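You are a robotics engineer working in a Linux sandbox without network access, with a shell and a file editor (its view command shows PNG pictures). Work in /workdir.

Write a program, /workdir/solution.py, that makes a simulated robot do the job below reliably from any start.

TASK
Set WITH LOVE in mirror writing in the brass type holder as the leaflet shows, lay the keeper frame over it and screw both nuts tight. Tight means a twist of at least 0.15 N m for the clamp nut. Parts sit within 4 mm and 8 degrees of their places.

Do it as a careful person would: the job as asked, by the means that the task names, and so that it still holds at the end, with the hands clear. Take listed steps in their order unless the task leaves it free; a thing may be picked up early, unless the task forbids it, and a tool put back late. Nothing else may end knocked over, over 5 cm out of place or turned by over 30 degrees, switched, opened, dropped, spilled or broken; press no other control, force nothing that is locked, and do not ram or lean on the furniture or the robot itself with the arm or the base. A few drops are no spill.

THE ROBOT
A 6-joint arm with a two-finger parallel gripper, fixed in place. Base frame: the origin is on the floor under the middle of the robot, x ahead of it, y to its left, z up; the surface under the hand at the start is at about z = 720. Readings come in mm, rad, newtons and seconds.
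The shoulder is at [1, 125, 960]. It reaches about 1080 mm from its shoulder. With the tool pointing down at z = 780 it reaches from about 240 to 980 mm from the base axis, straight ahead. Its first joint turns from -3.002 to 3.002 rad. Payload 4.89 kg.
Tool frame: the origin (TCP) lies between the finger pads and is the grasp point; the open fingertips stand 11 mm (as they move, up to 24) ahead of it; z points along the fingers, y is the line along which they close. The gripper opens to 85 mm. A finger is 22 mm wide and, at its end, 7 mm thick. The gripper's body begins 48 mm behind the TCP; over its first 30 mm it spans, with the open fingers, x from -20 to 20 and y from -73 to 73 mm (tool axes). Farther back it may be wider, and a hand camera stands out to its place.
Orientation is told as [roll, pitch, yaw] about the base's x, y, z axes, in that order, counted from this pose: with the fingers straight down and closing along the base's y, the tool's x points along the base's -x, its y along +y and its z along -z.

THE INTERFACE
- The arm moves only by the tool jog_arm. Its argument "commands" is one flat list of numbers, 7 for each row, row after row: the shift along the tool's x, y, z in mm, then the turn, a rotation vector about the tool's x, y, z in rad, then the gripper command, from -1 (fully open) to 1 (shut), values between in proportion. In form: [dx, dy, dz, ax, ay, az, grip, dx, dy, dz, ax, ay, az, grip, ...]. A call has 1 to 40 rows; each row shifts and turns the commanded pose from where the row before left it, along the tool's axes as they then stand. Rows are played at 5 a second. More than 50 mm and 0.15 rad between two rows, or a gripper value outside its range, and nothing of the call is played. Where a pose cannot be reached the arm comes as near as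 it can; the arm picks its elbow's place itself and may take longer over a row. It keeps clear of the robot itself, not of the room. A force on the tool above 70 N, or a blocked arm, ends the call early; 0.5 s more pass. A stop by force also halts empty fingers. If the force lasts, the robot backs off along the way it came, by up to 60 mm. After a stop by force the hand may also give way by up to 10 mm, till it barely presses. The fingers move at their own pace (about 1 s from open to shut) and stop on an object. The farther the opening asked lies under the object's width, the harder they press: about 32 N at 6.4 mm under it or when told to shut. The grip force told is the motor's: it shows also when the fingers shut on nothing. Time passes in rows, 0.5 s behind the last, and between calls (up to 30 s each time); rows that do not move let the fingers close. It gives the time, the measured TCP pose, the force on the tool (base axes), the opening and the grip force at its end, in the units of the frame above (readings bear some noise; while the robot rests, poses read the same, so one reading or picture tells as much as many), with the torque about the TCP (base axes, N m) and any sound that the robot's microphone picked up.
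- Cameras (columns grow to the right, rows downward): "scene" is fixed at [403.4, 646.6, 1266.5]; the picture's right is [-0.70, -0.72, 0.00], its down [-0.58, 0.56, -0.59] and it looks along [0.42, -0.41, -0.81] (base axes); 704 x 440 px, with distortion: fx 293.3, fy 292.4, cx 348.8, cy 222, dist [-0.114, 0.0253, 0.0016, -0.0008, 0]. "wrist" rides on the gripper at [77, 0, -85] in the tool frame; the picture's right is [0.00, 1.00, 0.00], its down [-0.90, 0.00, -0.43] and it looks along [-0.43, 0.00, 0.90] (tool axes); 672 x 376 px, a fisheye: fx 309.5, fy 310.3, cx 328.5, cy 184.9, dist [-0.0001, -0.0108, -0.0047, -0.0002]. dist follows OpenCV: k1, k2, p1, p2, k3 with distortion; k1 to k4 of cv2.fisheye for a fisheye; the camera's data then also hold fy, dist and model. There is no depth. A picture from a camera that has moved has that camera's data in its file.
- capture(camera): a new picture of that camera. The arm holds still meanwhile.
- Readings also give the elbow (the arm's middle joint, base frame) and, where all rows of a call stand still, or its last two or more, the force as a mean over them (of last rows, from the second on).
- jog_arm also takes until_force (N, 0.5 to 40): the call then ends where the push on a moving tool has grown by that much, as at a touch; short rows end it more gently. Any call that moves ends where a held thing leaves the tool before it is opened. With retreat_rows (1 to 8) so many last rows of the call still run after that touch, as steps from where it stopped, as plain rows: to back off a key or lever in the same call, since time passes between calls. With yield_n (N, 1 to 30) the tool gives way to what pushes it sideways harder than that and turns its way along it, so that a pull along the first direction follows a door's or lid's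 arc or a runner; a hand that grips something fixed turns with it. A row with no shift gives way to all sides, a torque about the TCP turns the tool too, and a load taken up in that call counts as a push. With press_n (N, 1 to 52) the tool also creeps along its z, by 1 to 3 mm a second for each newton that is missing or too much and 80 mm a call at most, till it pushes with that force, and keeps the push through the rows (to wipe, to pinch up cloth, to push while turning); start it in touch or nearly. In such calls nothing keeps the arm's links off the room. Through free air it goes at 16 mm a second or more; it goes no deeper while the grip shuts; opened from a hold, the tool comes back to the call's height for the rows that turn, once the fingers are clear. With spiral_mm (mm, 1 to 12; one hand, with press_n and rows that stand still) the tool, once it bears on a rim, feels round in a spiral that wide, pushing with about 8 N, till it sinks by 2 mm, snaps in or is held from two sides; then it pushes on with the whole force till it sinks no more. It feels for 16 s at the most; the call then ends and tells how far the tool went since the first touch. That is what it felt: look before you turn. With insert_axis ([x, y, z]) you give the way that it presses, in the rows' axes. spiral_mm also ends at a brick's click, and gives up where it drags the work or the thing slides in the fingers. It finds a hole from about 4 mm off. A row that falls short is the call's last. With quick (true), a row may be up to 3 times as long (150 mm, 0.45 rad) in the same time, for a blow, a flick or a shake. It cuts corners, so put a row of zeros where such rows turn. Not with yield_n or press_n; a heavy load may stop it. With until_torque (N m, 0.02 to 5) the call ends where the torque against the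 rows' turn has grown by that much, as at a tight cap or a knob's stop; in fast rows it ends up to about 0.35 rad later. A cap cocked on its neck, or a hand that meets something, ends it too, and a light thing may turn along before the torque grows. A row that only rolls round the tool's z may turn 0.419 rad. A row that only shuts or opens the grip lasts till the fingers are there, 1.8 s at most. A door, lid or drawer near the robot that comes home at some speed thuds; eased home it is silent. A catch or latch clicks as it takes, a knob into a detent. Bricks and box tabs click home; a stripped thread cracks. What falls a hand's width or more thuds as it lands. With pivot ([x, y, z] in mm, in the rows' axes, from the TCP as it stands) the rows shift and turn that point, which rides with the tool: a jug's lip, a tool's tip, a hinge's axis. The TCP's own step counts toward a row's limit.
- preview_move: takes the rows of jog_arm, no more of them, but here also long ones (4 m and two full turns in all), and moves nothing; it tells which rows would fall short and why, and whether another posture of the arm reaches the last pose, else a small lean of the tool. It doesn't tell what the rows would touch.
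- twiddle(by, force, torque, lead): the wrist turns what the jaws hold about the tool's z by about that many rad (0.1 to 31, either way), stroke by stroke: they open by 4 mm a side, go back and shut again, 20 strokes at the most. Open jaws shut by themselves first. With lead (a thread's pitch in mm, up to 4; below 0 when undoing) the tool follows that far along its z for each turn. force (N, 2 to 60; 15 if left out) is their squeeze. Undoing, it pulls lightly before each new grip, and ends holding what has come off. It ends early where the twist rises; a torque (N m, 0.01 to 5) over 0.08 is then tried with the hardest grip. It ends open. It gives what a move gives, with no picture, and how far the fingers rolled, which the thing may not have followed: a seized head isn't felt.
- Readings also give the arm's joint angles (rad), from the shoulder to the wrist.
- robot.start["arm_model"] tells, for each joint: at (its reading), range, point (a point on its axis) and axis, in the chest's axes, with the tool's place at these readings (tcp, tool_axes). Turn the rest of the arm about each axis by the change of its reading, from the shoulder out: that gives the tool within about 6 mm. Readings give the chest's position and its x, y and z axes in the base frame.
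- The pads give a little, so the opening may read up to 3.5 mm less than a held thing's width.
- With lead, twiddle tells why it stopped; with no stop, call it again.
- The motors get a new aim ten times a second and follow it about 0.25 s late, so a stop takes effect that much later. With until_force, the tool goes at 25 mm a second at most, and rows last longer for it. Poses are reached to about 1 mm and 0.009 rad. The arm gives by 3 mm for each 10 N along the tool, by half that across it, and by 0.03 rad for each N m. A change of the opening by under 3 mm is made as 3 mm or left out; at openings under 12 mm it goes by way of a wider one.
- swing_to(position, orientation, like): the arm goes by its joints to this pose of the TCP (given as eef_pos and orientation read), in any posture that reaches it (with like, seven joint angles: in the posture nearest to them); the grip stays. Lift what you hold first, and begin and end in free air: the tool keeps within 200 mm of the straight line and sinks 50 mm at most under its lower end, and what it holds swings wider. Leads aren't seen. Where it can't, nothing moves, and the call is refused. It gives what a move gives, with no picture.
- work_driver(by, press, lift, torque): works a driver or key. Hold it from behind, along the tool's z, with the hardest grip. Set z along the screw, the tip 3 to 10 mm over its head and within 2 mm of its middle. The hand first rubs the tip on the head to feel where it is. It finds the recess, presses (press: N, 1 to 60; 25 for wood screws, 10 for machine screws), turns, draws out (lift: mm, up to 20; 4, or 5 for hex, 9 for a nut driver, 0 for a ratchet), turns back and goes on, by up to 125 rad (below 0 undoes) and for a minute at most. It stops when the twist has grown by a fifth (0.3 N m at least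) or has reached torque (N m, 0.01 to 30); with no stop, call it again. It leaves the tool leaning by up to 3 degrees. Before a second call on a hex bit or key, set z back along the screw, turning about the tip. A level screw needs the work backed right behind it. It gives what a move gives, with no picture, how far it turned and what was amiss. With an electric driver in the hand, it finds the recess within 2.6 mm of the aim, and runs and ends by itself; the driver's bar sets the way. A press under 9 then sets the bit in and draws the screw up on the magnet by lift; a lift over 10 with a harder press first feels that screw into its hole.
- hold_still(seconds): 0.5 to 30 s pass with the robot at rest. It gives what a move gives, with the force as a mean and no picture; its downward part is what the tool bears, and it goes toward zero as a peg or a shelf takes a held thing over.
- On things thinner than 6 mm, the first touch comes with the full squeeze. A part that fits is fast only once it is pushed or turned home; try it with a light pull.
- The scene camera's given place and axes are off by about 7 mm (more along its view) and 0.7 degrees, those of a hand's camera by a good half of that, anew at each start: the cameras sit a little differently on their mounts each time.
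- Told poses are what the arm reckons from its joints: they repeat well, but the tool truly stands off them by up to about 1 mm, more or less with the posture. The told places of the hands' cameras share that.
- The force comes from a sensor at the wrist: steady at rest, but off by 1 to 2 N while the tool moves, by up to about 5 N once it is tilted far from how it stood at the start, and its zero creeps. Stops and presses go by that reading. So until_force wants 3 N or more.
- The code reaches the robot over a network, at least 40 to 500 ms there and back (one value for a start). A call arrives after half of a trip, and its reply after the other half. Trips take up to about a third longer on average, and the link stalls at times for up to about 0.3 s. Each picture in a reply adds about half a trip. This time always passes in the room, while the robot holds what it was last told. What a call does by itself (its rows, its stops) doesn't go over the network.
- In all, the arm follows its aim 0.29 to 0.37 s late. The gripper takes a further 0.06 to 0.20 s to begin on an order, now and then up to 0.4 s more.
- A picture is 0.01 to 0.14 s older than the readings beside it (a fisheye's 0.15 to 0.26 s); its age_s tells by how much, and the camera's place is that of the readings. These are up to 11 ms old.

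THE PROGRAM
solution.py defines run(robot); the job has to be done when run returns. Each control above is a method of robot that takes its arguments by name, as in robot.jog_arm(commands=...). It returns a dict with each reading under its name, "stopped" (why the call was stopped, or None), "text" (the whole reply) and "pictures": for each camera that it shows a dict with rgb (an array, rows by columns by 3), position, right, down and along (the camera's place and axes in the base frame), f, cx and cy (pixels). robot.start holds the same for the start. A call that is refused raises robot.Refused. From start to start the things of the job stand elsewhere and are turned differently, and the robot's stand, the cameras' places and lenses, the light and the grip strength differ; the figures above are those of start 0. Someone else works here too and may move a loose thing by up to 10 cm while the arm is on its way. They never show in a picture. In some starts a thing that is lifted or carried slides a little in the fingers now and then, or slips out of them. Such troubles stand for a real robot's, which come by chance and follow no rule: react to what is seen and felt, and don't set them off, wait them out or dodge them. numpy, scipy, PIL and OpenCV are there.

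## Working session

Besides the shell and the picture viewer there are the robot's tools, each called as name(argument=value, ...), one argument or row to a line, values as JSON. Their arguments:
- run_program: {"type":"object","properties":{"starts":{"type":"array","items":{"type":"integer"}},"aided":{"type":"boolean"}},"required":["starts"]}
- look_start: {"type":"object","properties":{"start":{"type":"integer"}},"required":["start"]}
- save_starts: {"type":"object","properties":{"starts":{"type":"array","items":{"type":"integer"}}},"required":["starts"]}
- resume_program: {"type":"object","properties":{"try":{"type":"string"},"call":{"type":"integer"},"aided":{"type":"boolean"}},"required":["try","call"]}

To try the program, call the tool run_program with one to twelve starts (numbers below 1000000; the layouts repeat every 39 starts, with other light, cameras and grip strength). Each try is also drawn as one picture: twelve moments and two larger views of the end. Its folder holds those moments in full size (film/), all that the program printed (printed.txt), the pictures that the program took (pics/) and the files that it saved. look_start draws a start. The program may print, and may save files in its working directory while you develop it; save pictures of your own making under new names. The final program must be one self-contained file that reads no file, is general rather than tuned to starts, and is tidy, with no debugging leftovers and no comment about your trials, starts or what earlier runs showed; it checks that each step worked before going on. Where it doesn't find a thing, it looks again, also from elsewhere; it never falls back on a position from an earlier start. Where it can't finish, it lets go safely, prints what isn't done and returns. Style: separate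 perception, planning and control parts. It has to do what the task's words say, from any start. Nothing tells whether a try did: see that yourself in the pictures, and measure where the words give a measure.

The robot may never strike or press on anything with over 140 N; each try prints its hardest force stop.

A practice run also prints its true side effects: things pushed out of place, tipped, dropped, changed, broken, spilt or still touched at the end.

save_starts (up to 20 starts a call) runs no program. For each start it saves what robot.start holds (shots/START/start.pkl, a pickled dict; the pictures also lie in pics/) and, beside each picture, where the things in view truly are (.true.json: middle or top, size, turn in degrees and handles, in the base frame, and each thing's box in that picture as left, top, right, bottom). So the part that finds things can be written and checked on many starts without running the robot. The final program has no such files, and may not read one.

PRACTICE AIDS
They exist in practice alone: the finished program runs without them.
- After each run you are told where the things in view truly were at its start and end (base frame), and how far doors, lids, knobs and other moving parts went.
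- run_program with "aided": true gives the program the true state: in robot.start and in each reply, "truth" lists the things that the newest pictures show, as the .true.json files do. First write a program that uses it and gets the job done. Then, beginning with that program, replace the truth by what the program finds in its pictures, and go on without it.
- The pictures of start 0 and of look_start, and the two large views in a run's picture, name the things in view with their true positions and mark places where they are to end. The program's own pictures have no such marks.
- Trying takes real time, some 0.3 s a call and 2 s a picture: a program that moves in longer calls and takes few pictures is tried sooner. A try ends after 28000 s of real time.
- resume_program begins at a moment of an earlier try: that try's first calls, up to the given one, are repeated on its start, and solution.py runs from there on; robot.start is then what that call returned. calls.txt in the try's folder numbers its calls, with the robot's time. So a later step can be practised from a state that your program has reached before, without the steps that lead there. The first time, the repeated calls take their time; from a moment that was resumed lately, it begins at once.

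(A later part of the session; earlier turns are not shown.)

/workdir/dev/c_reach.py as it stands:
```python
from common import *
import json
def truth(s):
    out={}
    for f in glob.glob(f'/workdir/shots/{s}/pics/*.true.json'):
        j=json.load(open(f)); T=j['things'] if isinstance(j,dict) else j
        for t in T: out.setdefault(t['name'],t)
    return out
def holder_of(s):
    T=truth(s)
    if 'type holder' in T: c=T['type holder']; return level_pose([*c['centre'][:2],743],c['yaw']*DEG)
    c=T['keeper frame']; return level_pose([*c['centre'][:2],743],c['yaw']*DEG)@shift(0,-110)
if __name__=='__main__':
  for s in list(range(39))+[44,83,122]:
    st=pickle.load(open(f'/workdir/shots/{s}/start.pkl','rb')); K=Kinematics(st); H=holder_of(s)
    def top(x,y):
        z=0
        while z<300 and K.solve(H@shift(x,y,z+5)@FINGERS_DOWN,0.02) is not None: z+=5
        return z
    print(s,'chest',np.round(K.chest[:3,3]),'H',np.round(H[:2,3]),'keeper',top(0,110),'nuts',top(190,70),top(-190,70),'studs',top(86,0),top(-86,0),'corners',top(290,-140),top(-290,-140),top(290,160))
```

```bash
cd /workdir; cat src/dz_bench.py
```

```text
# ======================================================================================
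# Perception: looking round the bench and keeping track of what is on it
# ======================================================================================

@dataclass(eq=False)
class Thing:
    """Something small on the bench. One that was examined and has no reading was a false alarm."""
    spot: np.ndarray
    reading: Reading = None
    examined: bool = False

    @property
    def sure(self):
        return self.reading is not None and self.reading.sure


class Bench:
    """Takes the hand's camera where it is needed, and knows what it showed."""
    CLOSE, WIDE, HIGH = 165.0, 250.0, 420.0

    def __init__(self, arm):
        self.arm, self.mount = arm, np.eye(4)
        self.holder = self.keeper = None
        self.things, self.last_seen = [], {}
        self.line = []          # the slugs that are set, as kind and pose in the holder's frame
        self.nuts = {}          # for each side of the holder whose stud bears a nut, that nut's pose

    def picture(self):
        return View(self.arm.picture(), self.mount, self.arm.opening)

    def viewpoint(self, target, yaw, distance):
        """The tool's pose for a look at a target: upright, or for a far one leaning out and drawn in."""
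        upright = turn(Z, yaw) @ FINGERS_DOWN @ shift(*-distance * CAMERA_ON_TOOL[:3, 2] - CAMERA_ON_TOOL[:3, 3])
        for lean, inward in ((0, 0), (6, 0), (12, 0), (14, 30), (14, 70), (14, 120)):
            pose = drawn_in(shift(*target) @ turn(unit(np.cross(target, Z)), lean * DEG) @ upright, inward)
            if self.arm.kinematics.reaches(pose) and (self.holder is None or least_gap(
                    [box.placed(pose) for box in hand_boxes(FULL_OPENING)], [LEAFLET.placed(self.holder)]) > 15):
                return pose
        return None

    def look(self, target, bearing, distance):
        """A picture of a target. At a bearing of 0 degrees the camera faces the leaflet."""
        for aside in (0, 20, -20, 45, -45):
            pose = self.viewpoint(target, heading(self.holder[:3, 1]) + (bearing + aside) * DEG, distance)
            if pose is not None:
                self.arm.travel(pose)
                return self.picture()
        raise Trouble("the camera cannot be brought there")

    def point(self, x, y, z=-6.0):
        return apply(self.holder, [x, y, z])

    # ---- the holder

    def find_holder(self, start):
        """Finds the holder roughly: where the first pictures suggest it, or else by sweeping the table."""
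        level = TABLE_HEIGHT + BOARD_THICKNESS + HOLDER_HEIGHT
        views = [View(picture, opening=FULL_OPENING if name == "wrist" else None)
                 for name, picture in start["pictures"].items()]
        sightings = sorted((sight_holder(view, (400, 300, level), 700, 6) for view in views), key=lambda s: -s[0])
        sweep = [apply(turn(Z, angle * DEG), (reach, 0, level)) for reach in (720, 480) for angle in (30, 65, 0, -35, -70)]
        self.arm.clear_height = level + 300
        for spot in [pose[:3, 3] for _, pose in sightings if pose is not None] + sweep:
            pose = self.viewpoint(spot, heading(spot), self.HIGH)
            if pose is None:
                continue
            self.arm.travel(pose)
            view = self.picture()
            contrast, guess = sight_holder(view, spot, 330, 3)
            if contrast > 0.05:
                holder, support = fit_holder(view, guess, 44)
                if support > 0.5:
                    self.holder = level_pose([*view.onto_level(holder[:3, 3], level)[:2], level], heading(holder[:3, 0]))
                    return
        raise Trouble("the type holder is not to be seen")

    def gauge_holder(self):
        """Measures the holder, and with it the camera's mount. Returns the pictures that were used."""
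        views = [self.look(self.point(x, 0, 0), bearing, 190)
                 for x, bearing in ((0, 0), (55, -90), (-55, -90), (55, 90), (-55, 90), (60, 0), (-60, 0))]
        for reach in (20, 4):
            fits = [(view, *fit_holder(view, self.holder, reach)) for view in views]
            middle = np.median([pose[:3, 3] for _, pose, _ in fits], axis=0)
            good = [(view, pose) for view, pose, support in fits if support > 0.45 and apart(pose[:3, 3], middle) < 14]
            if len(good) < 4:
                raise Trouble("the type holder cannot be measured")
            self.mount, self.holder = calibrate(*zip(*good), self.holder[2, 3])
            for view in views:
                view.remount(self.mount)
        return [view for view, _ in good]

    def pin_height(self, views, height):
        self.mount, self.holder = calibrate(views, [self.holder] * len(views), height)

    def line_boxes(self, leave_out=None):
        return [box for kind, pose in self.line if kind != leave_out
                for box in slug_shape(kind).boxes(self.holder @ pose)]

    def refit_holder(self, view):
        pose, support = fit_pose([view], holder_shape(), self.holder, (2, 2, 0.01, 0.001, 0.001, 0.02),
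                                 blockers=[box.grown(1) for box in self.line_boxes()])
        if support > 0.5:
            self.holder = level_pose(pose[:3, 3], heading(pose[:3, 0]))

    def last_is_seated(self):
        """Looks at the line's end. The plain spacer does not show against the holder; the next letter proves it."""
        kind, place = self.line[-1]
        view = self.look(self.point(place[0, 3], 0, 5), 0, self.CLOSE)
        self.refit_holder(view)
        if kind == SPACER:
            return True
        blockers = holder_shape().boxes(self.holder) + [box.grown(-0.2) for box in self.line_boxes(kind)]
        reading = fit_seated(view, kind, self.holder @ place, blockers)
        x, y, _ = (inverse(self.holder @ place) @ reading.pose)[:3, 3]
        return reading.quality > 0.25 and abs(x) < 2.5 and abs(y) < 1.7

    # ---- the keeper

    def find_keeper(self):
        """Finds the keeper where it was last seen, or else anywhere on and round the board."""
        blockers = holder_shape().boxes(self.holder) + self.line_boxes()
        guess = self.holder @ KEEPER_REST if self.keeper is None else self.keeper
        for x, y in ((0, 110), (110, 90), (-110, 90), (0, -80), (200, -60), (-200, -60), (0, 110)):
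            views = [self.look(guess[:3, 3], bearing, 200) for bearing in (-35, 35)]
            pose, support = fit_keeper(views, guess, self.holder, blockers)
            if support > 0.55:
                self.keeper = pose if pose[:3, 0] @ self.holder[:3, 0] > 0 else pose @ turn(Z, np.pi)
                return self.keeper
            centre = self.point(x, y, 0)
            guess = sight_keeper(self.look(centre, 0, 320), centre, self.holder, blockers)
        raise Trouble("the keeper frame is not to be seen")

    # ---- slugs and nuts

    def nut_height(self, side):
        """Looks at a stud. Returns how high over the holder the nut on it stands, or None if it is bare."""
        spot = self.point(side * STUD_X, 0, STUD_HEIGHT)
        views = [self.look(spot, bearing, self.CLOSE) for bearing in (-70, 70)]
        examiner = Examiner(views, spot, self.holder, self.line_boxes())
        reading = best_reading([examiner.judge(NUT, self.holder @ shift(side * STUD_X, 0, z), SLIDING)
                                for z in np.arange(KEEPER_THICKNESS, STUD_HEIGHT + 1, 2.5)])
        self.nuts.pop(side, None)
        if reading.quality < 0 or apart(reading.middle, spot) > 3:
            return None
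        self.nuts[side] = reading.pose
        return reading.pose[2, 3] - self.holder[2, 3]

    def mounted_boxes(self):
        """The set type and the nuts on the studs."""
        return self.line_boxes() + [nut_shape().bounds(pose) for pose in self.nuts.values()]

    def blockers(self):
        keeper = [] if self.keeper is None else [keeper_shape().bounds(self.keeper)]
        return holder_shape().boxes(self.holder)[:4] + self.mounted_boxes() + keeper

    def obstacles(self, leave_out=None):
        boxes = [box.placed(self.holder) for box in FIXTURES + [HOLDER_BODY] + holder_shape().solids[4:]]
        boxes += self.mounted_boxes()
        if self.keeper is not None and leave_out != KEEPER:
            boxes.append(centred_box(*KEEPER_HALF, -20, KEEPER_THICKNESS).placed(self.keeper))
        for thing in self.things:
            if thing is not leave_out and thing.reading:
                boxes.append(shape_of(thing.reading.kind).bounds(thing.reading.pose))
            elif thing is not leave_out and not thing.examined:
                boxes.append(centred_box(15, 15, -17, 14).placed(shift(*thing.spot)))
        return boxes

    def blobs(self, view):
        hidden = [box.placed(self.holder).grown(2) for box in [HOLDER_BODY] + CORNER_BLOCKS + KEEPER_BARS]
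        hidden += [box.grown(4) for box in self.blockers()[4:]]
        return [spot for spot in small_things(view, self.holder, hidden)
                if WORK_AREA.placed(self.holder).under(spot) and view.slant(spot) < 46 * DEG]

    def notice(self, views):
        """Takes note of the blobs in some pictures that belong to nothing known."""
        sightings = [(view.slant(spot), spot) for view in views for spot in self.blobs(view)]
        for _, spot in sorted(sightings, key=lambda sighting: sighting[0]):
            if all(apart(spot, thing.spot) > (25 if thing.reading else 17) for thing in self.things):
                self.things.append(Thing(spot))

    def expect(self, kind, pose):
        """Takes note of where a part was left."""
        spot = np.append(shape_of(kind).middle(pose)[:2], self.point(0, 0)[2])
        if kind == KEEPER:
            self.keeper = pose
        else:
            self.things.append(Thing(spot))
            self.last_seen[kind] = spot

    def loose_letters(self):
        return [kind for kind in WIDTH if kind not in dict(self.line)]

    def record(self, thing, reading):
        """Gives a thing its reading, and forgets what that shows to be doubles or outdated."""
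        thing.reading = reading if reading.quality > 0.17 and reading.support > 0.33 else None
        if thing.reading:
            thing.spot = np.append(reading.middle[:2], thing.spot[2])
        if thing.sure or thing.reading and thing.examined:
            self.things = [other for other in self.things if other is thing or apart(other.spot, thing.spot) > 18]
            self.last_seen[reading.kind] = thing.spot

    def survey(self, targets, bearing=0):
        """Looks over part of the bench afresh and reads what it can of the things there."""
        views = [self.look(target, bearing, self.WIDE) for target in targets]
        self.things = [thing for thing in self.things if thing.reading or not thing.examined]
        self.notice(views)
        for thing in list(self.things):
            showing = sorted((view for view in views if view.shows_round(thing.spot, 18)),
                             key=lambda view: np.linalg.norm(view.eye - thing.spot))[:2]
            if showing and thing in self.things and not thing.reading:
                examiner = Examiner(showing, thing.spot, self.holder, self.blockers())
                self.record(thing, best_reading(examiner.upright(self.loose_letters())))

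    def examine(self, thing):
        """Takes a close look at a thing, and if it is no plain upright part, a second from all round."""
        letters = self.loose_letters()
        views = [self.look(thing.spot, bearing, self.CLOSE) for bearing in (-45, 45)]
        reading = best_reading(Examiner(views, thing.spot, self.holder, self.blockers()).upright(letters))
        if not reading.sure:
            views += [self.look(thing.spot, bearing, self.CLOSE) for bearing in (120, -120)]
            near = [spot for view in views for spot in self.blobs(view) if apart(spot, thing.spot) < 20]
            thing.spot = np.median(near, axis=0) if near else thing.spot
            elsewhere = [other.reading.kind for other in self.things if other.sure and other is not thing]
            examiner = Examiner(views, thing.spot, self.holder, self.blockers())
            reading = best_reading(examiner.upright(letters)
                                   + examiner.tipped([kind for kind in letters if kind not in elsewhere]))
        thing.examined = True
        self.record(thing, reading)
        self.notice(views[:2])

    def clear_up_doubts(self):
        for _ in range(24):
            doubtful = [thing for thing in self.things if not thing.examined and not thing.sure]
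            if doubtful:
                self.examine(min(doubtful, key=lambda thing: apart(thing.spot, self.arm.pose[:3, 3])))

    def may_be(self, thing, kind):
        """Of a slug that lies, the letter is hidden and only the width tells what it may be."""
        reading = thing.reading
        return reading is not None and (reading.kind == kind or NUT not in (kind, reading.kind)
                                        and not reading.face_up and abs(WIDTH[reading.kind] - WIDTH[kind]) <= 2)

    def find(self, kind, near):
        """Finds a loose part and measures it afresh. The search widens till it is found."""
        last = self.last_seen.get(kind, self.point(0, -60))
        round_last = [last + offset for offset in 70 * np.array([self.holder[:3, 0], -self.holder[:3, 0]])]
        searches = [([], 0), (round_last, 0), (self.row(-90), 0), (self.row(-210) + self.row(50), 0),
                    (self.row(-150) + self.row(20), 60), (self.row(-150) + self.row(20), -60)]
        for targets, bearing in searches:
            if targets:
                self.survey(targets, bearing)
            self.clear_up_doubts()
            candidates = [thing for thing in self.things if self.may_be(thing, kind)]
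            for thing in sorted(candidates, key=lambda t: (t.reading.kind != kind, apart(t.spot, near))):
                self.examine(thing)
                if self.may_be(thing, kind):
                    return thing
        raise Trouble(f"the {name_of(kind)} is not to be seen")

    def row(self, y):
        return [self.point(x, y) for x in (-280, -140, 0, 140, 280)]
```

```bash
cd /workdir; cat src/e_plan.py src/f_control.py
```

```text
# ======================================================================================
# Planning: what the arm reaches, and how parts are taken and turned
# ======================================================================================

class Kinematics:
    """The arm's own model of its joints."""

    def __init__(self, start):
        model = start["arm_model"]
        self.home, self.limits = np.array(model["at"]), np.array(model["range"])
        self.points, self.axes = np.array(model["point"]), np.array(model["axis"])
        self.chest = make_pose(np.transpose(start["chest axes"]), start["chest position"])
        self.tool = make_pose(np.transpose(model["tool_axes"]), model["tcp"])

    def forward(self, joints):
        """The tool's pose, its shift and turn for a turn of each joint, and the joints' places."""
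        link, points, axes = self.chest, [], []
        for point, axis, angle in zip(self.points, self.axes, joints - self.home):
            points.append(apply(link, point))
            axes.append(link[:3, :3] @ axis)
            link = link @ shift(*point) @ turn(axis, angle) @ shift(*-point)
        tool = link @ self.tool
        return tool, np.hstack([np.cross(axes, tool[:3, 3] - points), axes]).T, points

    def solve(self, pose, margin=0.06):
        """The joint angles for a pose in the arm's usual posture, or None if it is out of reach.

        The elbow is not quite stretched, nor does the upper arm lean back toward the robot's body.
        """
        joints, scale = self.home.copy(), np.array([1, 1, 1, 300, 300, 300.0])
        for _ in range(40):
            roll = (inverse(self.forward(joints)[0]) @ pose)[:2, :2]
            joints[-1] = wrap(joints[-1] + np.arctan2(roll[1, 0] - roll[0, 1], roll[0, 0] + roll[1, 1]))
            tool, slopes, _ = self.forward(joints)
            miss = scale * np.concatenate([pose[:3, 3] - tool[:3, 3],
                                           tool[:3, :3] @ rotation_between(tool, pose)])
            if np.linalg.norm(miss) < 1.0:
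                movable = self.limits[:, 1] > self.limits[:, 0]
                room = np.minimum(joints - self.limits[:, 0], self.limits[:, 1] - joints)
                clear = room[movable].min() > margin and room[3] > 3 * margin and joints[1] > margin - 0.4
                return joints if clear else None
            step = np.linalg.lstsq(scale[:, None] * slopes, miss, rcond=1e-4)[0]
            joints = joints + step * min(1.0, 0.4 / np.abs(step).max())
        return None

    def reaches(self, pose):
        return self.solve(pose) is not None

    def upright_near(self, pose):
        """The pose with the fingers straight down, drawn in toward the robot if need be."""
        poses = [drawn_in(plumbed(pose), inward) for inward in (0, 30, 60, 100)]
        return next(filter(self.reaches, poses), pose)

    def wrist_boxes(self, joints):
        return [centred_box(55, 55, -62, 62).placed(shift(*point)) for point in self.forward(joints)[2][4:6]]

    def route(self, start, goal):
        """Poses on a straight line that turn the tool the way round that the wrist allows."""
        first, last = self.solve(start, margin=-0.1), self.solve(goal, margin=0.0)
        if first is None or last is None or abs(last[-1] - first[-1]) < 2.0:
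            return [goal]
        return [make_pose(self.forward(first + part * (last - first))[0][:3, :3],
                          start[:3, 3] + part * (goal[:3, 3] - start[:3, 3]))
                for part in (0.25, 0.5, 0.75)] + [goal]


@dataclass
class Grasp:
    tool: np.ndarray    # the tool's pose in the part's frame
    span: float         # the part's width between the pads
    opening: float      # how far the fingers open to come and go
    worth: float = 0.0


def make_grasp(tip, span, opening, across=Y, angle=0.0, flip=0.0):
    """The fingers close along a part's x or y axis, and lean from its z axis by an angle about that."""
    square = turn(Z, heading(across) + np.pi / 2) @ FINGERS_DOWN
    return Grasp(shift(*tip) @ turn(across, angle) @ square @ turn(Z, flip) @ shift(z=-tip_ahead(span)),
                 span, opening)


def way_out(tool):
    """The steepest way up that leaves a part between the open pads untouched."""
    return unit(Z - tool[:3, 1] * tool[2, 1])


def setting_grasps(kind):
    """Grasps for an upright part, best first. The pads end short of where a slug meets the one before it."""
    if kind == KEEPER:
        return [make_grasp((x, 0, height), 2 * KEEPER_HALF[1], opening, flip=flip) for height in (-0.5, 1.0)
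                for x in (0, 20, -20, 40, -40) for opening in (58, 52) for flip in (0, np.pi)]
    if kind == NUT:
        return [make_grasp((offset, 0, HUB_HEIGHT + height), 2 * NUT_RADIUS, opening, angle=lean * DEG)
                for lean in (0, 8, -8, 16, -16) for height in (1.5, 3.5) for offset in (0, 5, -5) for opening in (34, 28)]
    offset = WIDTH[kind] / 2 - PAD_HALF_WIDTH - 0.5
    return [make_grasp((offset, 0, height), 2 * BODY_HALF, opening, flip=flip)
            for height in (7.5, 10.5) for flip in (0, np.pi) for opening in (32, 26)]


def bar_grasps():
    """Grasps by one of the keeper's long bars, with a finger in its window and the hand leaning across."""
    span, middle = KEEPER_HALF[1] - WINDOW_HALF[1], (KEEPER_HALF[1] + WINDOW_HALF[1]) / 2
    square = make_grasp((0, 0, 0), span, span).tool
    return [Grasp(shift(0, side * middle, height) @ turn(X, -side * lean * DEG) @ square @ turn(Z, flip), span, span + 9)
            for lean in (0, 6, 9, 12, 16) for height in (-1.5, 1.0, 2.5) for side in (-1, 1) for flip in (0, np.pi)]


def lean_cost(tool, up):
    """How near a grasp comes to the most that the hand may lean; the camera's side allows less."""
    lean = np.arccos(np.clip(-tool[:3, 2] @ up, -1, 1))
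    return lean / ((58 if tool[:3, 0] @ up > 0 else 38) * DEG)


def sheet(side, reach, low, high, step):
    """Points that cover an upright rectangle through a part's z axis."""
    return np.array([a * side + z * Z for a in np.linspace(-reach, reach, round(2 * reach / step) + 1)
                     for z in np.linspace(low, high, round((high - low) / step) + 1)])


def grip_faces(kind):
    """For each way to pinch a part: the axes across and along the pads, the span, where they may and may not bear."""
    nowhere = np.zeros((0, 3))
    if kind == NUT:
        return [(Y, X, 2 * NUT_RADIUS, sheet(X, 3, HUB_HEIGHT, NUT_HEIGHT, 1.2), nowhere)]
    half, top = WIDTH[kind] / 2, body_height(kind) - CHAMFER
    return [(Y, X, 2 * BODY_HALF, sheet(X, half, FOOT_HEIGHT, top, 1.5), sheet(X, half, 0, FOOT_HEIGHT, 2.5)),
            (X, Y, 2 * half, sheet(Y, BODY_HALF, 0, top, 1.5), nowhere)]


def turning_grasps(kind, before, after):
    """Grasps, best first, that keep the pads off the ground in one posture of a part and in another."""
    hull, ups, grasps = shape_of(kind).hull, (before[2, :3], after[2, :3]), []
    for across, side, span, face, foot in grip_faces(kind):
        if abs(across @ ups[0]) > 0.6 or abs(across @ ups[1]) > 0.1:
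            continue
        tips = sheet(side, 14, 0, 24, 0.7)
        for angle in np.arange(-180, 180, 6) * DEG:
            back = turn(across, angle)[:3, 2]
            wide = np.cross(across, back)
            if min(back @ up for up in ups) < np.cos(60 * DEG):
                continue

            def covered(points, margin):
                offsets = points - tips[:, None]
                return ((offsets @ back > -margin) & (np.abs(offsets @ wide) < PAD_HALF_WIDTH + margin)).sum(1)

            first, second = (tips @ up - PAD_HALF_WIDTH * abs(wide @ up) - (span / 2 + 12) * abs(across @ up)
                             - (hull @ up).min() for up in ups)
            area = 2.0 * covered(face, 0) * (covered(foot, 1.5) == 0)
            worth = (np.sqrt(np.minimum(area, 170)) - 0.4 * np.maximum(1.2 - second, 0)
                     - 0.05 * np.linalg.norm(tips - face.mean(0), axis=1))
            for clearance in (1.2, 5, 11.5):
                allowed = (first > clearance) & (second > -2.5) & (area > 24)
                best = np.where(allowed, worth, -np.inf).argmax()
                for flip, gap in np.ndindex(2, 2) if allowed.any() else ():
                    grasp = make_grasp(tips[best], span, span + (12, 7)[gap], across, angle, flip * np.pi)
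                    cost = max(lean_cost(grasp.tool, up) for up in ups)
                    grasp.worth = worth[best] - 2 * cost - gap
                    grasps += [grasp] * bool(cost <= 1)
    return sorted(grasps, key=lambda grasp: -grasp.worth)


def standing_postures(pose):
    """Upright, or for a slug on its front or back so nearly that it rocks onto its sole when let go."""
    return [turn(X, np.sign(pose[2, 1]) * 14 * DEG) if abs(pose[2, 1]) > 0.8 else np.eye(4)]


def search_pattern(step, rings):
    """Level offsets to try one after another, the nearest first."""
    offsets = [(step * (i - rings), step * (j - rings)) for i, j in np.ndindex(2 * rings + 1, 2 * rings + 1)]
    return sorted((offset for offset in offsets if np.hypot(*offset) < step * (rings + 0.3)), key=np.linalg.norm)


class Planner:
    """Chooses grasps and places that the arm reaches and that keep the hand off everything else."""

    def __init__(self, kinematics, holder, obstacles):
        self.kinematics, self.holder, self.obstacles = kinematics, holder, obstacles
        self.grounds = [TABLE.placed(holder), BOARD.widened(1.5).placed(holder), LEAFLET.placed(holder)]

    def fits(self, tool, opening, room):
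        """Whether the open hand can come to this pose with that much room beside the things around."""
        above = shift(*20 * way_out(tool)) @ tool
        hand = [box.placed(pose) for box in hand_boxes(opening) for pose in (tool, above)]
        if least_gap(hand, self.grounds) < 0.3 or least_gap(hand, self.obstacles) < room:
            return False
        joints = self.kinematics.solve(tool)
        return (joints is not None and self.kinematics.reaches(raised(above, self.holder[2, 3] + CLEAR_HEIGHT))
                and least_gap(self.kinematics.wrist_boxes(joints), self.grounds + self.obstacles) > 0)

    def choose(self, poses, grasps, rooms=(4, 2, 0.3)):
        """The first grasp that fits one of a part's poses, with as much room as can be had."""
        for room in rooms:
            for grasp in grasps:
                for pose in poses:
                    if self.fits(pose @ grasp.tool, grasp.opening, room):
                        return pose, grasp
        return None

    def like_poses(self, kind, pose):
        """The poses of a part that cannot be told from this one, as far as they matter for a grasp."""
        if kind == NUT and abs(pose[2, 2]) > 0.9:
            square = level_pose(pose[:3, 3], heading(self.holder[:3, 0])) @ turn(Y, np.pi * (pose[2, 2] < 0))
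            return [square @ turn(Z, angle * DEG) for angle in (0, 180, 45, -45, 135, -135, 90, -90)]
        return [pose, pose @ turn(Z, np.pi)] if kind in SYMMETRIC else [pose]

    def for_setting(self, kind, pose):
        return self.choose(self.like_poses(kind, pose), setting_grasps(kind))

    def free_place(self, kind, posture, grasp, near, next_grasps=()):
        """A pose on the board, close to a point, where a part can be put down and then taken again."""
        shape, top = shape_of(kind), self.holder[2, 3] - HOLDER_HEIGHT
        spots = level_grid(self.holder @ shift(0, -20), (260, 100), 20).reshape(-1, 3)
        turns = [level_pose((0, 0, 0), heading(self.holder[:3, 0])) @ yaw @ posture for yaw in yaws(12)]
        for room in (12, 4):
            for spot in sorted(spots, key=lambda point: apart(point, near)):
                if least_gap([centred_box(10, 10, -HOLDER_HEIGHT, 10).placed(shift(*spot))], self.obstacles) < room + 6:
                    continue
                for axes in turns:
                    place = shape.resting(shift(*spot - shape.middle(axes)) @ axes, top)
                    if (least_gap([shape.bounds(place)], self.obstacles) > room + 4
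                            and BOARD.placed(self.holder).under(shape.bounds(place).corners()).all()
                            and self.fits(shift(z=4) @ place @ grasp.tool, grasp.opening, room)
                            and (not next_grasps or self.choose([place], next_grasps, (room,)))):
                        return place
        return None

    def for_moving(self, kind, poses, posture, grasps):
        """A pose, grasp and place to bring a part into a posture from which it can be taken further."""
        chosen = self.choose(poses, grasps)
        if chosen is None:
            return None
        if tilt_of(posture) < 45 * DEG:
            following = setting_grasps(kind)[::20] if kind == KEEPER else []
        else:
            following = turning_grasps(kind, posture, standing_postures(posture)[0])[:2]
        place = self.free_place(kind, posture, chosen[1], poses[0][:3, 3], following)
        return None if place is None else (*chosen, place)

    def for_turning(self, kind, pose):
        """A move that stands a part up, or else lays it where it can be stood up next."""
        poses = self.like_poses(kind, pose) if kind == NUT else [pose]
        lying = sorted(lying_postures(kind)[:-1], key=lambda posture: -posture[2, :3] @ pose[2, :3])
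        plans = (self.for_moving(kind, poses, posture, turning_grasps(kind, poses[0], posture))
                 for posture in standing_postures(pose) + lying)
        return next(filter(None, plans), None)

    def for_pushing(self, kind, pose):
        """The first and last pose of a stroke with shut fingers that pushes a hemmed-in part into the open."""
        shape, strokes = shape_of(kind), []
        hull, middle = apply(pose, shape.hull), shape.middle(pose)
        room = least_gap([shape.bounds(pose)], self.obstacles)
        for yaw in yaws(24):
            way = yaw[:3, 1]
            behind = middle + way * (((hull - middle) @ way).min() - PAD_THICKNESS - 4)
            first = shift(*behind[:2], hull[:, 2].min() + 2 + tip_ahead(0)) @ yaw @ FINGERS_DOWN
            rooms = [least_gap([shape.bounds(shift(*step * way) @ pose)], self.obstacles) for step in (10, 20, 30)]
            last = shift(*34 * way) @ first
            if min(rooms) > min(room, 0) - 1 and self.fits(first, 0, 0.3) and self.fits(last, 0, -3):
                strokes.append((rooms[-1], first, last))
        return max(strokes, key=lambda stroke: stroke[0])[1:] if strokes else None


# ======================================================================================
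# Control: the arm, its grip and its sense of touch
# ======================================================================================

class Arm:
    """Moves the tool by poses in the base frame. The aim is the pose that was commanded last."""
    ROW_SHIFT, ROW_TURN, CALL_ROWS = 45.0, 0.14, 40
    SLACK = np.array([0.65] * 3 + [0.0055] * 3)

    def __init__(self, robot):
        self.robot, self.grip, self.rest_moment = robot, -1.0, np.zeros(3)
        self.kinematics = Kinematics(robot.start)
        self._read(robot.start)
        self.aim = self.pose
        self.clear_height = self.pose[2, 3]

    def _read(self, reply):
        self.pose = make_pose(Rotation.from_euler("xyz", reply["orientation"]).as_matrix(),
                              reply["eef_pos"]) @ FINGERS_DOWN
        self.moment = np.array(reply["moment"], float) - self.rest_moment
        self.opening, self.squeeze = reply["grip_width"], reply["gripper_force"]

    def _rows(self, way, pace):
        rows, here = [], self.aim
        for goal in way:
            travel, twist = goal[:3, 3] - here[:3, 3], rotation_between(here, goal)
            count = int(np.ceil(max(np.linalg.norm(travel) / pace, np.linalg.norm(twist) / self.ROW_TURN) - 1e-6))
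            for _ in range(count):
                rows.append([*(travel @ here[:3, :3] / count), *(twist / count), self.grip])
                here = shift(*travel / count) @ here @ turn(twist / count)
        return rows

    def _still(self, count):
        return [[0, 0, 0, 0, 0, 0, self.grip]] * count

    def _play(self, rows, **options):
        """Plays rows. Returns why they were stopped, or None."""
        for first in range(0, len(rows), self.CALL_ROWS):
            batch = rows[first:first + self.CALL_ROWS]
            try:
                reply = self.robot.jog_arm(commands=[float(v) for row in batch for v in row], **options)
            except self.robot.Refused as refusal:
                raise Trouble(f"a move was refused ({refusal})")
            self._read(reply)
            if reply["stopped"]:
                self.aim = self.pose
                return reply["stopped"]
            for row in batch:
                self.aim = self.aim @ shift(*row[:3]) @ turn(row[3:6])
        return None

    def picture(self):
        return self.robot.capture(camera="wrist")["pictures"]["wrist"]

    def move(self, *way, pace=ROW_SHIFT):
        """Goes through free air, by way of the given poses."""
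        route = [step for start, goal in zip([self.aim, *way], way) for step in self.kinematics.route(start, goal)]
        stopped = self._play(self._rows(route, pace) + self._still(1))
        if stopped or np.linalg.norm(self.pose[:3, 3] - way[-1][:3, 3]) > 6:
            self.aim = self.pose
            raise Trouble(f"a move was cut short ({stopped or 'out of reach'})")

    def travel(self, goal):
        """Goes up to the clear height, across with the fingers straight down, and down to the goal."""
        first, last = raised(self.aim, self.clear_height), raised(goal, self.clear_height)
        self.move(first, self.kinematics.upright_near(first), self.kinematics.upright_near(last), last, goal)

    def settle(self, goal, axes, slack=1.0):
        """Moves to a pose and corrects what the reading still shows amiss along and about the axes."""
        self.move(goal, pace=12)
        for _ in range(3):
            miss = np.concatenate([(self.pose[:3, 3] - goal[:3, 3]) @ axes,
                                   goal[:3, :3] @ rotation_between(goal, self.pose) @ axes])
            miss *= np.abs(miss) > slack * self.SLACK
            if not miss.any():
                return
            self.aim = nudged(goal, miss, axes)
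            self.move(goal)

    def feel(self, goal, force, pace=2.0):
        """Goes toward a pose till it meets something. Returns whether it did."""
        start, way = self.aim, unit(goal[:3, 3] - self.aim[:3, 3])
        met = bool(self._play(self._rows([goal], pace), until_force=force))
        if met:
            self.aim = shift(*way * (way @ (self.pose[:3, 3] - start[:3, 3]))) @ start
        return met

    def open_to(self, opening):
        self.grip = float(np.clip(1 - 2 * opening / FULL_OPENING, -1, 1))
        self._play(self._still(1))

    @property
    def squeezes(self):
        return self.grip > 0.9

    def holds(self, span):
        return self.squeezes and span - 3.5 < self.opening < span + 1.8

    def tare(self):
        self._play(self._still(3))
        self.rest_moment, self.moment = self.rest_moment + self.moment, np.zeros(3)

    def roll(self, angle, until_torque=None):
        """Turns the tool about its own axis. Returns whether the torque stopped it."""
        count = int(np.ceil(abs(angle) / (0.2 if until_torque else 0.4)))
        options = {"until_torque": until_torque} if until_torque else {}
        return bool(self._play([[0, 0, 0, 0, 0, angle / count, self.grip]] * count, **options))
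```

```bash
cd /workdir; cat src/g_job.py; cat dev/c_tmp.py; cat dev/t_log.py; cat dev/rep.py
```

```text
# ======================================================================================
# The job
# ======================================================================================

@dataclass
class Load:
    """The part in the hand; held is its pose in the tool's frame, origin the pose that it was taken from."""
    kind: str
    grasp: Grasp
    held: np.ndarray
    origin: np.ndarray


class Job:
    TRIES = 8
    LEAD_IN = 24.0
    SWING = 0.52                            # to either side; any farther and the fingers would meet the type
    NUT_OPENING = 26.0
    TIGHT_ENOUGH, TIGHT_AIM = 0.19, 0.29    # N m

    def __init__(self, robot):
        self.robot, self.arm = robot, Arm(robot)
        self.bench, self.load = Bench(self.arm), None

    def steps(self):
        return ([("measure the holder", self.measure_holder), ("look over the bench", self.take_stock)]
                + [(f"set the {name_of(kind)}", lambda kind=kind: self.set_slug(kind)) for kind in LINE]
                + [("lay the keeper frame on", self.lay_keeper)]
                + [(f"screw the {name} nut tight", lambda side=side: self.screw_nut(side))
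                   for name, side in (("first", 1), ("second", -1))])

    def run(self):
        steps = self.steps()
        while steps and self.attempt(*steps[0]):
            steps.pop(0)
        self.withdraw()
        print("Not done: " + "; ".join(name for name, _ in steps) if steps else "Done.")

    def attempt(self, name, step):
        for _ in range(self.TRIES):
            try:
                step()
                return True
            except Trouble as trouble:
                print(f"Could not yet {name}: {trouble}.")
                self.let_go()
        return False

    def planner(self, leave_out=None):
        return Planner(self.arm.kinematics, self.bench.holder, self.bench.obstacles(leave_out))

    def settle(self, tool):
        self.arm.settle(tool, self.bench.holder[:3, :3])

    # ---- getting to know the bench

    def measure_holder(self):
        arm, bench = self.arm, self.bench
        bench.find_holder(self.robot.start)
        arm.clear_height = bench.holder[2, 3] + CLEAR_HEIGHT
        views = bench.gauge_holder()
        probe = bench.holder @ turn(Z, np.pi / 2) @ FINGERS_DOWN @ shift(z=-tip_ahead(0))
        arm.open_to(0)
        arm.travel(shift(z=22) @ probe)
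        felt = arm.feel(shift(z=-POCKET_DEPTH - 20) @ probe, 4, pace=1)
        height = arm.pose[2, 3] - tip_ahead(0) + POCKET_DEPTH
        arm.move(raised(arm.aim, arm.clear_height))
        arm.open_to(FULL_OPENING)
        if not felt:
            raise Trouble("the floor of the holder's pocket is not where it seems")
        bench.pin_height(views, height)

    def take_stock(self):
        self.bench.find_keeper()
        self.bench.survey(self.bench.row(-90) + [self.bench.point(x, 50) for x in (190, -190)])

    # ---- taking and letting go

    def take(self, kind, pose, grasp):
        arm, tool = self.arm, pose @ grasp.tool
        out = way_out(tool)
        arm.open_to(grasp.opening)
        arm.travel(shift(*self.LEAD_IN * out) @ tool)
        self.settle(arm.aim)
        if arm.feel(tool, 5, pace=3):
            if np.linalg.norm(arm.aim[:3, 3] - tool[:3, 3]) > 2.5:
                arm.move(shift(*self.LEAD_IN * out) @ tool, pace=10)
                raise Trouble("the fingers met something on their way down")
            arm.move(shift(*0.8 * out) @ arm.aim)
        amiss = apply(inverse(arm.pose), tool[:3, 3]) * (X + Z)      # along y the closing pads centre the part
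        self.load = Load(kind, grasp, shift(*amiss) @ inverse(grasp.tool), pose)
        arm.open_to(0)
        if not arm.holds(grasp.span):
            self.release()
            raise Trouble(f"the fingers did not close on the {name_of(kind)}")
        arm.move(shift(z=self.LEAD_IN) @ arm.aim, pace=8)
        self.check_load()

    def check_load(self):
        if not self.arm.holds(self.load.grasp.span):
            raise Trouble(f"the {name_of(self.load.kind)} left the fingers")

    def measure_load(self):
        """Looks how the part sits in the hand, since it may have slid."""
        self.check_load()
        held, support = fit_held(self.bench.picture(), self.load.kind, self.load.held)
        if support > 0.4:
            self.load.held = held

    def release(self, opening=None):
        arm, load = self.arm, self.load
        arm.open_to(opening or load.grasp.opening)
        self.load = None
        arm.move(shift(*self.LEAD_IN * way_out(arm.aim)) @ arm.aim, pace=8)

    def put_down(self, place):
        arm, kind, tool = self.arm, self.load.kind, place @ inverse(self.load.held)
        arm.travel(shift(z=14) @ tool)
        self.check_load()
        arm.feel(shift(z=-4) @ tool, 4, pace=1.5)
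        self.release()
        self.bench.expect(kind, place)

    def push_clear(self, first, last):
        arm = self.arm
        arm.open_to(0)
        arm.travel(shift(z=self.LEAD_IN) @ first)
        if not arm.feel(first, 5, pace=3):
            arm.feel(last, 8, pace=4)
        arm.move(shift(z=self.LEAD_IN) @ arm.aim, pace=8)
        arm.move(raised(arm.aim, arm.clear_height))

    def fetch(self, kind, near):
        """Takes a slug or nut upright into the hand. One that lies is stood up, one hemmed in pushed clear."""
        for _ in range(6):
            self.arm.open_to(FULL_OPENING)
            thing = self.bench.find(kind, near)
            reading, planner = thing.reading, self.planner(thing)
            if reading.face_up and (chosen := planner.for_setting(kind, reading.pose)):
                self.take(kind, *chosen)
                self.bench.things.remove(thing)
                return
            if plan := planner.for_turning(reading.kind, reading.pose):
                self.take(reading.kind, *plan[:2])
                self.bench.things.remove(thing)
                self.put_down(plan[2])
            elif stroke := planner.for_pushing(reading.kind, reading.pose):
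                self.push_clear(*stroke)
                self.bench.things.remove(thing)
                self.bench.expect(reading.kind, shift(*0.85 * (stroke[1] - stroke[0])[:3, 3]) @ reading.pose)
            else:
                raise Trouble(f"there is no room to take the {name_of(kind)}")
        raise Trouble(f"the {name_of(kind)} does not come to stand upright")

    def let_go(self):
        """After a mishap: puts down what is in the hand and brings the open hand up clear."""
        arm, load = self.arm, self.load
        try:
            if load and arm.holds(load.grasp.span):
                arm.move(raised(arm.aim, arm.clear_height), pace=10)
                place = None if load.kind == KEEPER else self.planner().free_place(
                    load.kind, np.eye(4), load.grasp, arm.pose[:3, 3])
                self.put_down(load.origin if place is None else place)
            elif load:
                self.bench.last_seen[load.kind] = np.append(arm.pose[:2, 3], self.bench.point(0, 0)[2])
            self.load = None
            if arm.squeezes:
                arm.open_to(arm.opening + 5)
            arm.move(raised(arm.aim, arm.clear_height), pace=10)
            arm.open_to(FULL_OPENING)
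        except Trouble as trouble:
            print(f"While making safe: {trouble}.")

    def withdraw(self):
        self.let_go()
        try:
            self.arm.travel(self.arm.kinematics.upright_near(raised(self.arm.aim, self.arm.clear_height + 100)))
        except Trouble as trouble:
            print(f"While withdrawing: {trouble}.")

    # ---- the slugs

    def set_slug(self, kind):
        self.fetch(kind, self.arm.pose[:3, 3])
        self.insert_slug(kind)

    def insert_slug(self, kind):
        """Lowers the slug into the pocket beside the line's end, and slides it up to that."""
        arm, bench = self.arm, self.bench
        end = POCKET_HALF[0] - sum(WIDTH[other] for other, _ in bench.line)
        home = end - WIDTH[kind] / 2
        gap = min(2.5, (end + POCKET_HALF[0] - WIDTH[kind]) / 2)

        def tool(x, y, z):
            return bench.holder @ shift(home - gap + x, y, z) @ inverse(self.load.held)

        arm.travel(tool(0, 0, 34))
        self.measure_load()
        for x, y in ((0, 0), (0, 1.2), (0, -1.2), (-1.2, 0), (1.2, 0), (0, 2.4), (0, -2.4)):
            self.settle(tool(x, y, 20))
            arm.feel(tool(x, y, -POCKET_DEPTH - 5), 7)
            self.check_load()
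            if arm.pose[2, 3] < tool(x, y, -POCKET_DEPTH / 2)[2, 3]:
                break
            arm.move(shift(z=20) @ arm.aim, pace=10)
        else:
            raise Trouble("it does not go into the pocket")
        arm.move(shift(z=1.2) @ arm.aim)
        arm.feel(shift(*(gap + 4) * bench.holder[:3, 0]) @ arm.aim, 4, pace=1)
        self.release(27)
        bench.line.append((kind, shift(home, 0, -POCKET_DEPTH)))
        arm.travel(raised(arm.aim, arm.clear_height))
        arm.open_to(FULL_OPENING)
        if not bench.last_is_seated():
            bench.line.pop()
            raise Trouble("it does not stand in its place")

    # ---- the keeper

    def fetch_keeper(self):
        """Takes the keeper across its width; from where that cannot be done, it is first moved by one bar."""
        for _ in range(3):
            self.arm.open_to(FULL_OPENING)
            pose, planner = self.bench.find_keeper(), self.planner(KEEPER)
            if chosen := planner.for_setting(KEEPER, pose):
                return self.take(KEEPER, *chosen)
            plan = planner.for_moving(KEEPER, [pose], np.eye(4), bar_grasps())
            if plan is None:
                break
            self.take(KEEPER, *plan[:2])
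            self.put_down(plan[2])
        raise Trouble("there is no room to take it")

    def lay_keeper(self):
        arm, bench = self.arm, self.bench
        self.fetch_keeper()

        def tool(x, y, z):
            return bench.holder @ shift(x, y, z) @ inverse(self.load.held)

        arm.travel(tool(0, 0, 30))
        self.measure_load()
        for x, y in search_pattern(1.15, 2):
            self.settle(tool(x, y, STUD_HEIGHT + 4))
            arm.feel(tool(x, y, -4), 7)
            self.check_load()
            if arm.pose[2, 3] < tool(x, y, 4)[2, 3]:
                break
            arm.move(shift(z=5) @ arm.aim, pace=5)
        else:
            raise Trouble("it does not go over the studs")
        self.release(54)
        bench.keeper = bench.holder
        arm.travel(raised(arm.aim, arm.clear_height))
        arm.open_to(FULL_OPENING)
        seat = inverse(bench.holder) @ bench.find_keeper()
        if np.linalg.norm(seat[:3, 3]) > 3 or tilt_of(seat) > 1.5 * DEG:
            raise Trouble("it does not lie flat on the holder")

    # ---- the nuts

    def screw_nut(self, side):
        self.arm.open_to(FULL_OPENING)
        height = self.bench.nut_height(side)
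        if height is None:
            self.start_nut(side)
            height = self.bench.nut_height(side)
        if height is None:
            raise Trouble("the nut is not on its stud")
        torque = self.tighten_nut(side, height)
        self.leave_nut()
        height = self.bench.nut_height(side)
        if height is None or height > KEEPER_THICKNESS + 1.8:
            raise Trouble("the nut is not down on the keeper frame")
        if torque < self.TIGHT_ENOUGH:
            raise Trouble("the nut turns without coming tight")

    def start_nut(self, side):
        """Fetches a nut and lets it down on a stud as far as the thread."""
        arm, bench = self.arm, self.bench
        self.fetch(NUT, bench.point(side * STUD_X, 0))

        def tool(x, y, z):
            return bench.holder @ shift(side * STUD_X + x, y, z) @ turn(Z, np.pi) @ inverse(self.load.held)

        arm.travel(tool(0, 0, STUD_HEIGHT + 12))
        self.measure_load()
        for x, y in search_pattern(1.15, 2):
            self.settle(tool(x, y, STUD_HEIGHT + 4))
            arm.feel(tool(x, y, STUD_HEIGHT - PLAIN_TIP - 4), 5, pace=1.5)
            self.check_load()
            if arm.pose[2, 3] < tool(x, y, STUD_HEIGHT - PLAIN_TIP / 2)[2, 3]:
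                break
            arm.move(shift(z=4) @ arm.aim, pace=4)
        else:
            raise Trouble("the nut does not go on its stud")
        self.load = None
        self.leave_nut()

    def leave_nut(self):
        self.arm.open_to(self.NUT_OPENING)
        self.arm.move(raised(self.arm.aim, self.arm.clear_height), pace=10)
        self.arm.open_to(FULL_OPENING)

    def nut_grip(self, side, height):
        """The tool's pose where a stroke begins, on a nut that stands at that height over the holder."""
        tips = max(height, KEEPER_THICKNESS) + HUB_HEIGHT + 2
        return (self.bench.holder @ shift(side * STUD_X, 0, tips + tip_ahead(2 * NUT_RADIUS))
                @ FINGERS_DOWN @ turn(Z, -self.SWING))

    def regrip_nut(self, side, height):
        arm = self.arm
        arm.open_to(self.NUT_OPENING)
        arm.settle(self.nut_grip(side, height), self.bench.holder[:3, :3], slack=1.6)
        arm.open_to(0)
        if not arm.holds(2 * NUT_RADIUS):
            raise Trouble("the fingers did not close on the nut")

    def tighten_nut(self, side, height):
        """Turns a nut down stroke by stroke. Returns the torque that it took in the end."""
        arm, descent = self.arm, THREAD_PITCH * self.SWING / np.pi
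        arm.open_to(self.NUT_OPENING + 2)
        arm.travel(shift(z=14) @ self.nut_grip(side, height))
        self.settle(arm.aim)
        if arm.feel(self.nut_grip(side, height), 6):
            raise Trouble("the fingers do not get down round the nut")
        twists = []
        for level in np.arange(min(height, STUD_HEIGHT - PLAIN_TIP), KEEPER_THICKNESS - 3, -descent):
            self.regrip_nut(side, level)
            if arm.roll(2 * self.SWING, until_torque=0.12):
                self.regrip_nut(side, level)
                twists.append(self.final_twist())
                if twists[-1] > self.TIGHT_AIM or sum(twist > self.TIGHT_ENOUGH for twist in twists) >= 3:
                    break
        return max(twists, default=0.0)

    def final_twist(self):
        """Turns the nut on in small steps till the torque is ample or the pads slide. Returns its peak."""
        arm, peak = self.arm, 0.0
        arm.tare()
        for _ in range(round(2 * self.SWING / 0.07)):
            before = arm.moment[2]
            arm.roll(0.07)
            peak = max(peak, (before + arm.moment[2]) / 2)
            if peak > self.TIGHT_AIM:
                break
        return peak


def run(robot):
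    Job(robot).run()
from c_reach import *
for s in (5,8,13,15,4,0):
    st=pickle.load(open(f'/workdir/shots/{s}/start.pkl','rb')); K=Kinematics(st); H=holder_of(s)
    b=Bench(None); b.holder=H; b.keeper=H@shift(0,110,-3.5)
    b.things=[Thing(None,Reading(k,H@shift(*p),0,0,0)) for k,p in (('K',(-200,-75,-13)),('N',(-150,-10,-13)),(NUT,(190,70,-1)),(NUT,(-190,70,-1)))]
    t=time.time()
    pl=Planner(K,H,b.obstacles(KEEPER))
    c=pl.for_setting(KEEPER,b.keeper)
    if c is None:
        m=pl.for_moving(KEEPER,[b.keeper],np.eye(4),bar_grasps())
        print(s,'move',m and (m[1].tool[:3,3],180-tilt_of(m[1].tool)/DEG,(inverse(H)@m[2])[:3,3],heading((inverse(H)@m[2])[:3,0])/DEG))
    else: print(s,'keeper direct',c[1].tool[:3,3])
    for th in b.things[2:]:
        c=Planner(K,H,b.obstacles(th)).for_setting(NUT,th.reading.pose)
        print('   nut',c and (180-tilt_of(c[1].tool)/DEG,heading((inverse(H)@c[0])[:3,0])/DEG,c[1].opening))
    print('  %.1fs'%(time.time()-t))
# ---- dev logging
import time as _time, pickle as _pickle, traceback as _tb
np.set_printoptions(precision=1,suppress=True,linewidth=200)
_S={'n':0,'t':0,'truth':{},'log':[]}
def _loc(p):
    h=_S['job'].bench.holder
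    return apply(inverse(h),p) if h is not None else p
def _wrap(cls,name,after=None,before=None):
    f=getattr(cls,name)
    def g(self,*a,**k):
        if before: before(self,*a,**k)
        r=f(self,*a,**k)
        if after: after(self,r,*a,**k)
        return r
    setattr(cls,name,g)
def _rd(r):
    return 'none' if r is None else '%r at %s yaw %.0f T%.0f q%.2f s%.2f l%.2f'%(r.kind,_loc(r.middle),heading((inverse(_S['job'].bench.holder)@r.pose)[:3,0])/DEG,tilt_of(r.pose)/DEG,r.quality,r.support,r.lead)
_S['lines']=[]
def _p(*a): _S['lines'].append(' '.join(map(str,('[%d %.0fs]'%(_S['n'],_S['t']),*a))))
_print=print
def print(*a): _p('>>>',*a); _print(*a)
_wrap(Bench,'examine',lambda s,r,t:_p('  examine',_loc(t.spot)[:2],_rd(t.reading)))
_wrap(Bench,'survey',lambda s,r,*a,**k:_p('  survey',' | '.join('%s(%.0f,%.0f)%s'%(t.reading.kind if t.reading else '?',*_loc(t.spot)[:2],'' if not t.reading else '%.2f'%t.reading.quality) for t in s.things)))
_wrap(Bench,'find_holder',lambda s,r,*a:_p('holder rough',s.holder[:3,3],'%.1f'%(heading(s.holder[:3,0])/DEG)))
_wrap(Bench,'pin_height',lambda s,r,*a:_p('holder',s.holder[:3,3],'%.2f'%(heading(s.holder[:3,0])/DEG),'mount',s.mount[:3,3],1000*rotation_between(np.eye(4),s.mount)),lambda s,v,h:_p('seen z %.1f felt %.1f'%(s.holder[2,3],h)))
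_wrap(Bench,'find_keeper',lambda s,r:_p('keeper',_loc(r[:3,3]),'%.1f'%(heading((inverse(s.holder)@r)[:3,0])/DEG)))
_wrap(Arm,'feel',lambda s,r,g,*a,**k:_p('    feel',r,_loc(s.pose[:3,3]),'left %.1f'%np.linalg.norm(s.pose[:3,3]-g[:3,3]),'w %.1f'%s.opening))
_wrap(Job,'take',lambda s,r,*a:_p('  took w %.1f F %.0f'%(s.arm.opening,s.arm.squeeze)),lambda s,k,p,g:_p('  take',repr(k),'lean %.0f'%(180-tilt_of(p@g.tool)/DEG),'open',g.opening,'span',g.span))
_wrap(Job,'put_down',None,lambda s,p:_p('  put',_loc(p[:3,3]),'T%.0f'%(tilt_of(p)/DEG)))
def _tr(view,kind,exp):
    c=shape_of(kind).middle(view.tool@exp)
    T=[t for t in _S.get('all',[]) if np.linalg.norm(np.array(t['centre'])-c)<16 and 'holder' not in t['name']]
    return ['TRUE',(np.array(T[0]['centre'])-c)@view.tool[:3,:3],T[0]['tilt']] if T else ''
_fh=fit_held
def fit_held(view,shape,exp):
    r=_fh(view,shape,exp); _p('    held d',r[0][:3,3]-exp[:3,3],'rot',rotation_between(exp,r[0])/DEG,'sup %.2f'%r[1],_tr(view,shape,exp)); _note('held',view,exp=exp,fit=r[0],kind=_S['job'].load.kind); return r
def _note(tag,view,**k):
    b=_S['job'].bench
    _S['log'].append(dict(tag=tag,n=_S['n'],pic=dict(view.lens,rgb=view.rgb.astype(np.uint8)),mount=b.mount,holder=b.holder,opening=_S['job'].arm.opening,line=list(b.line),truth=dict(_S['truth']),**k))
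_fs=fit_seated
def fit_seated(view,kind,exp,bl):
    r=_fs(view,kind,exp,bl); _p('    seated',repr(kind),(inverse(exp)@r.pose)[:2,3],'q%.2f s%.2f'%(r.quality,r.support)); _note('line',view); return r
_fk=fit_keeper
def fit_keeper(*a):
    r=_fk(*a); _p('    keeperfit',_loc(r[0][:3,3]),'T%.1f sup %.2f'%(tilt_of(r[0])/DEG,r[1])); return r
_wrap(Job,'final_twist',lambda s,r:_p('  twist %.3f, F %.0f'%(r,s.arm.squeeze),_loc(s.arm.pose[:3,3])))
_wrap(Job,'push_clear',lambda s,r,a,b:_p('  pushed',_loc(a[:3,3]),_loc(b[:3,3])))
_br=best_reading
def best_reading(rs):
    _S['last']=r=_br(rs); return r
_wrap(Bench,'nut_height',lambda s,r,side:_p('  stud',side,r,_rd(_S['last'])))
class _R:
    def __init__(s,r): s.r=r; s.start=r.start; s.Refused=r.Refused
    def __getattr__(s,n):
        f=getattr(s.r,n)
        def g(**k):
            o=f(**k); _S['n']+=1; _S['t']=o.get('t',_S['t'])
            if 'short' in o['text'] or 'near as' in o['text']: _p('TEXT',o['text'][:600].replace('\n',' | '))
            _S['text']=o['text']
            if o.get('stopped') and 'until_force' not in k and 'until_torque' not in k: _p('STOP',o['stopped'])
            for line in o['text'].splitlines():
                if 'sound' in line.lower(): _p('SOUND',line)
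            t=o.get('truth')
            if t:
                _S['all']=(t['things'] if isinstance(t,dict) else t)
                for x in (t['things'] if isinstance(t,dict) else t): _S['truth'][x['name']]=x
            return o
        return g
def run(robot):
    t0=_time.process_time()
    _S['job']=job=Job(_R(robot))
    try: job.run()
    except Exception: print(_tb.format_exc())
    _p('cpu %.0f'%(_time.process_time()-t0))
    open('full.txt','w').write('\n'.join(_S['lines']))
    _pickle.dump(_S['log'],open('log.pkl','wb'))
import sys,glob,re
for pat in sys.argv[1:]:
  for d in sorted(glob.glob(f'/workdir/runs/{pat}*')):
    try: L=open(d+'/full.txt').read().splitlines()
    except OSError: print(d,'no log'); continue
    print('==',d.split('/')[-1],L[-1])
    feels=0
    for i,l in enumerate(L):
        if any(k in l for k in ('>>>','twist','pushed','TEXT','SOUND','seen z')) or ('take' in l and 'lean 0' not in l and 'keeper' not in l): print('  ',l[:170].replace('a move was cut short (stopped in row','(row').replace('; the commanded pose is now the measured one',''))
```

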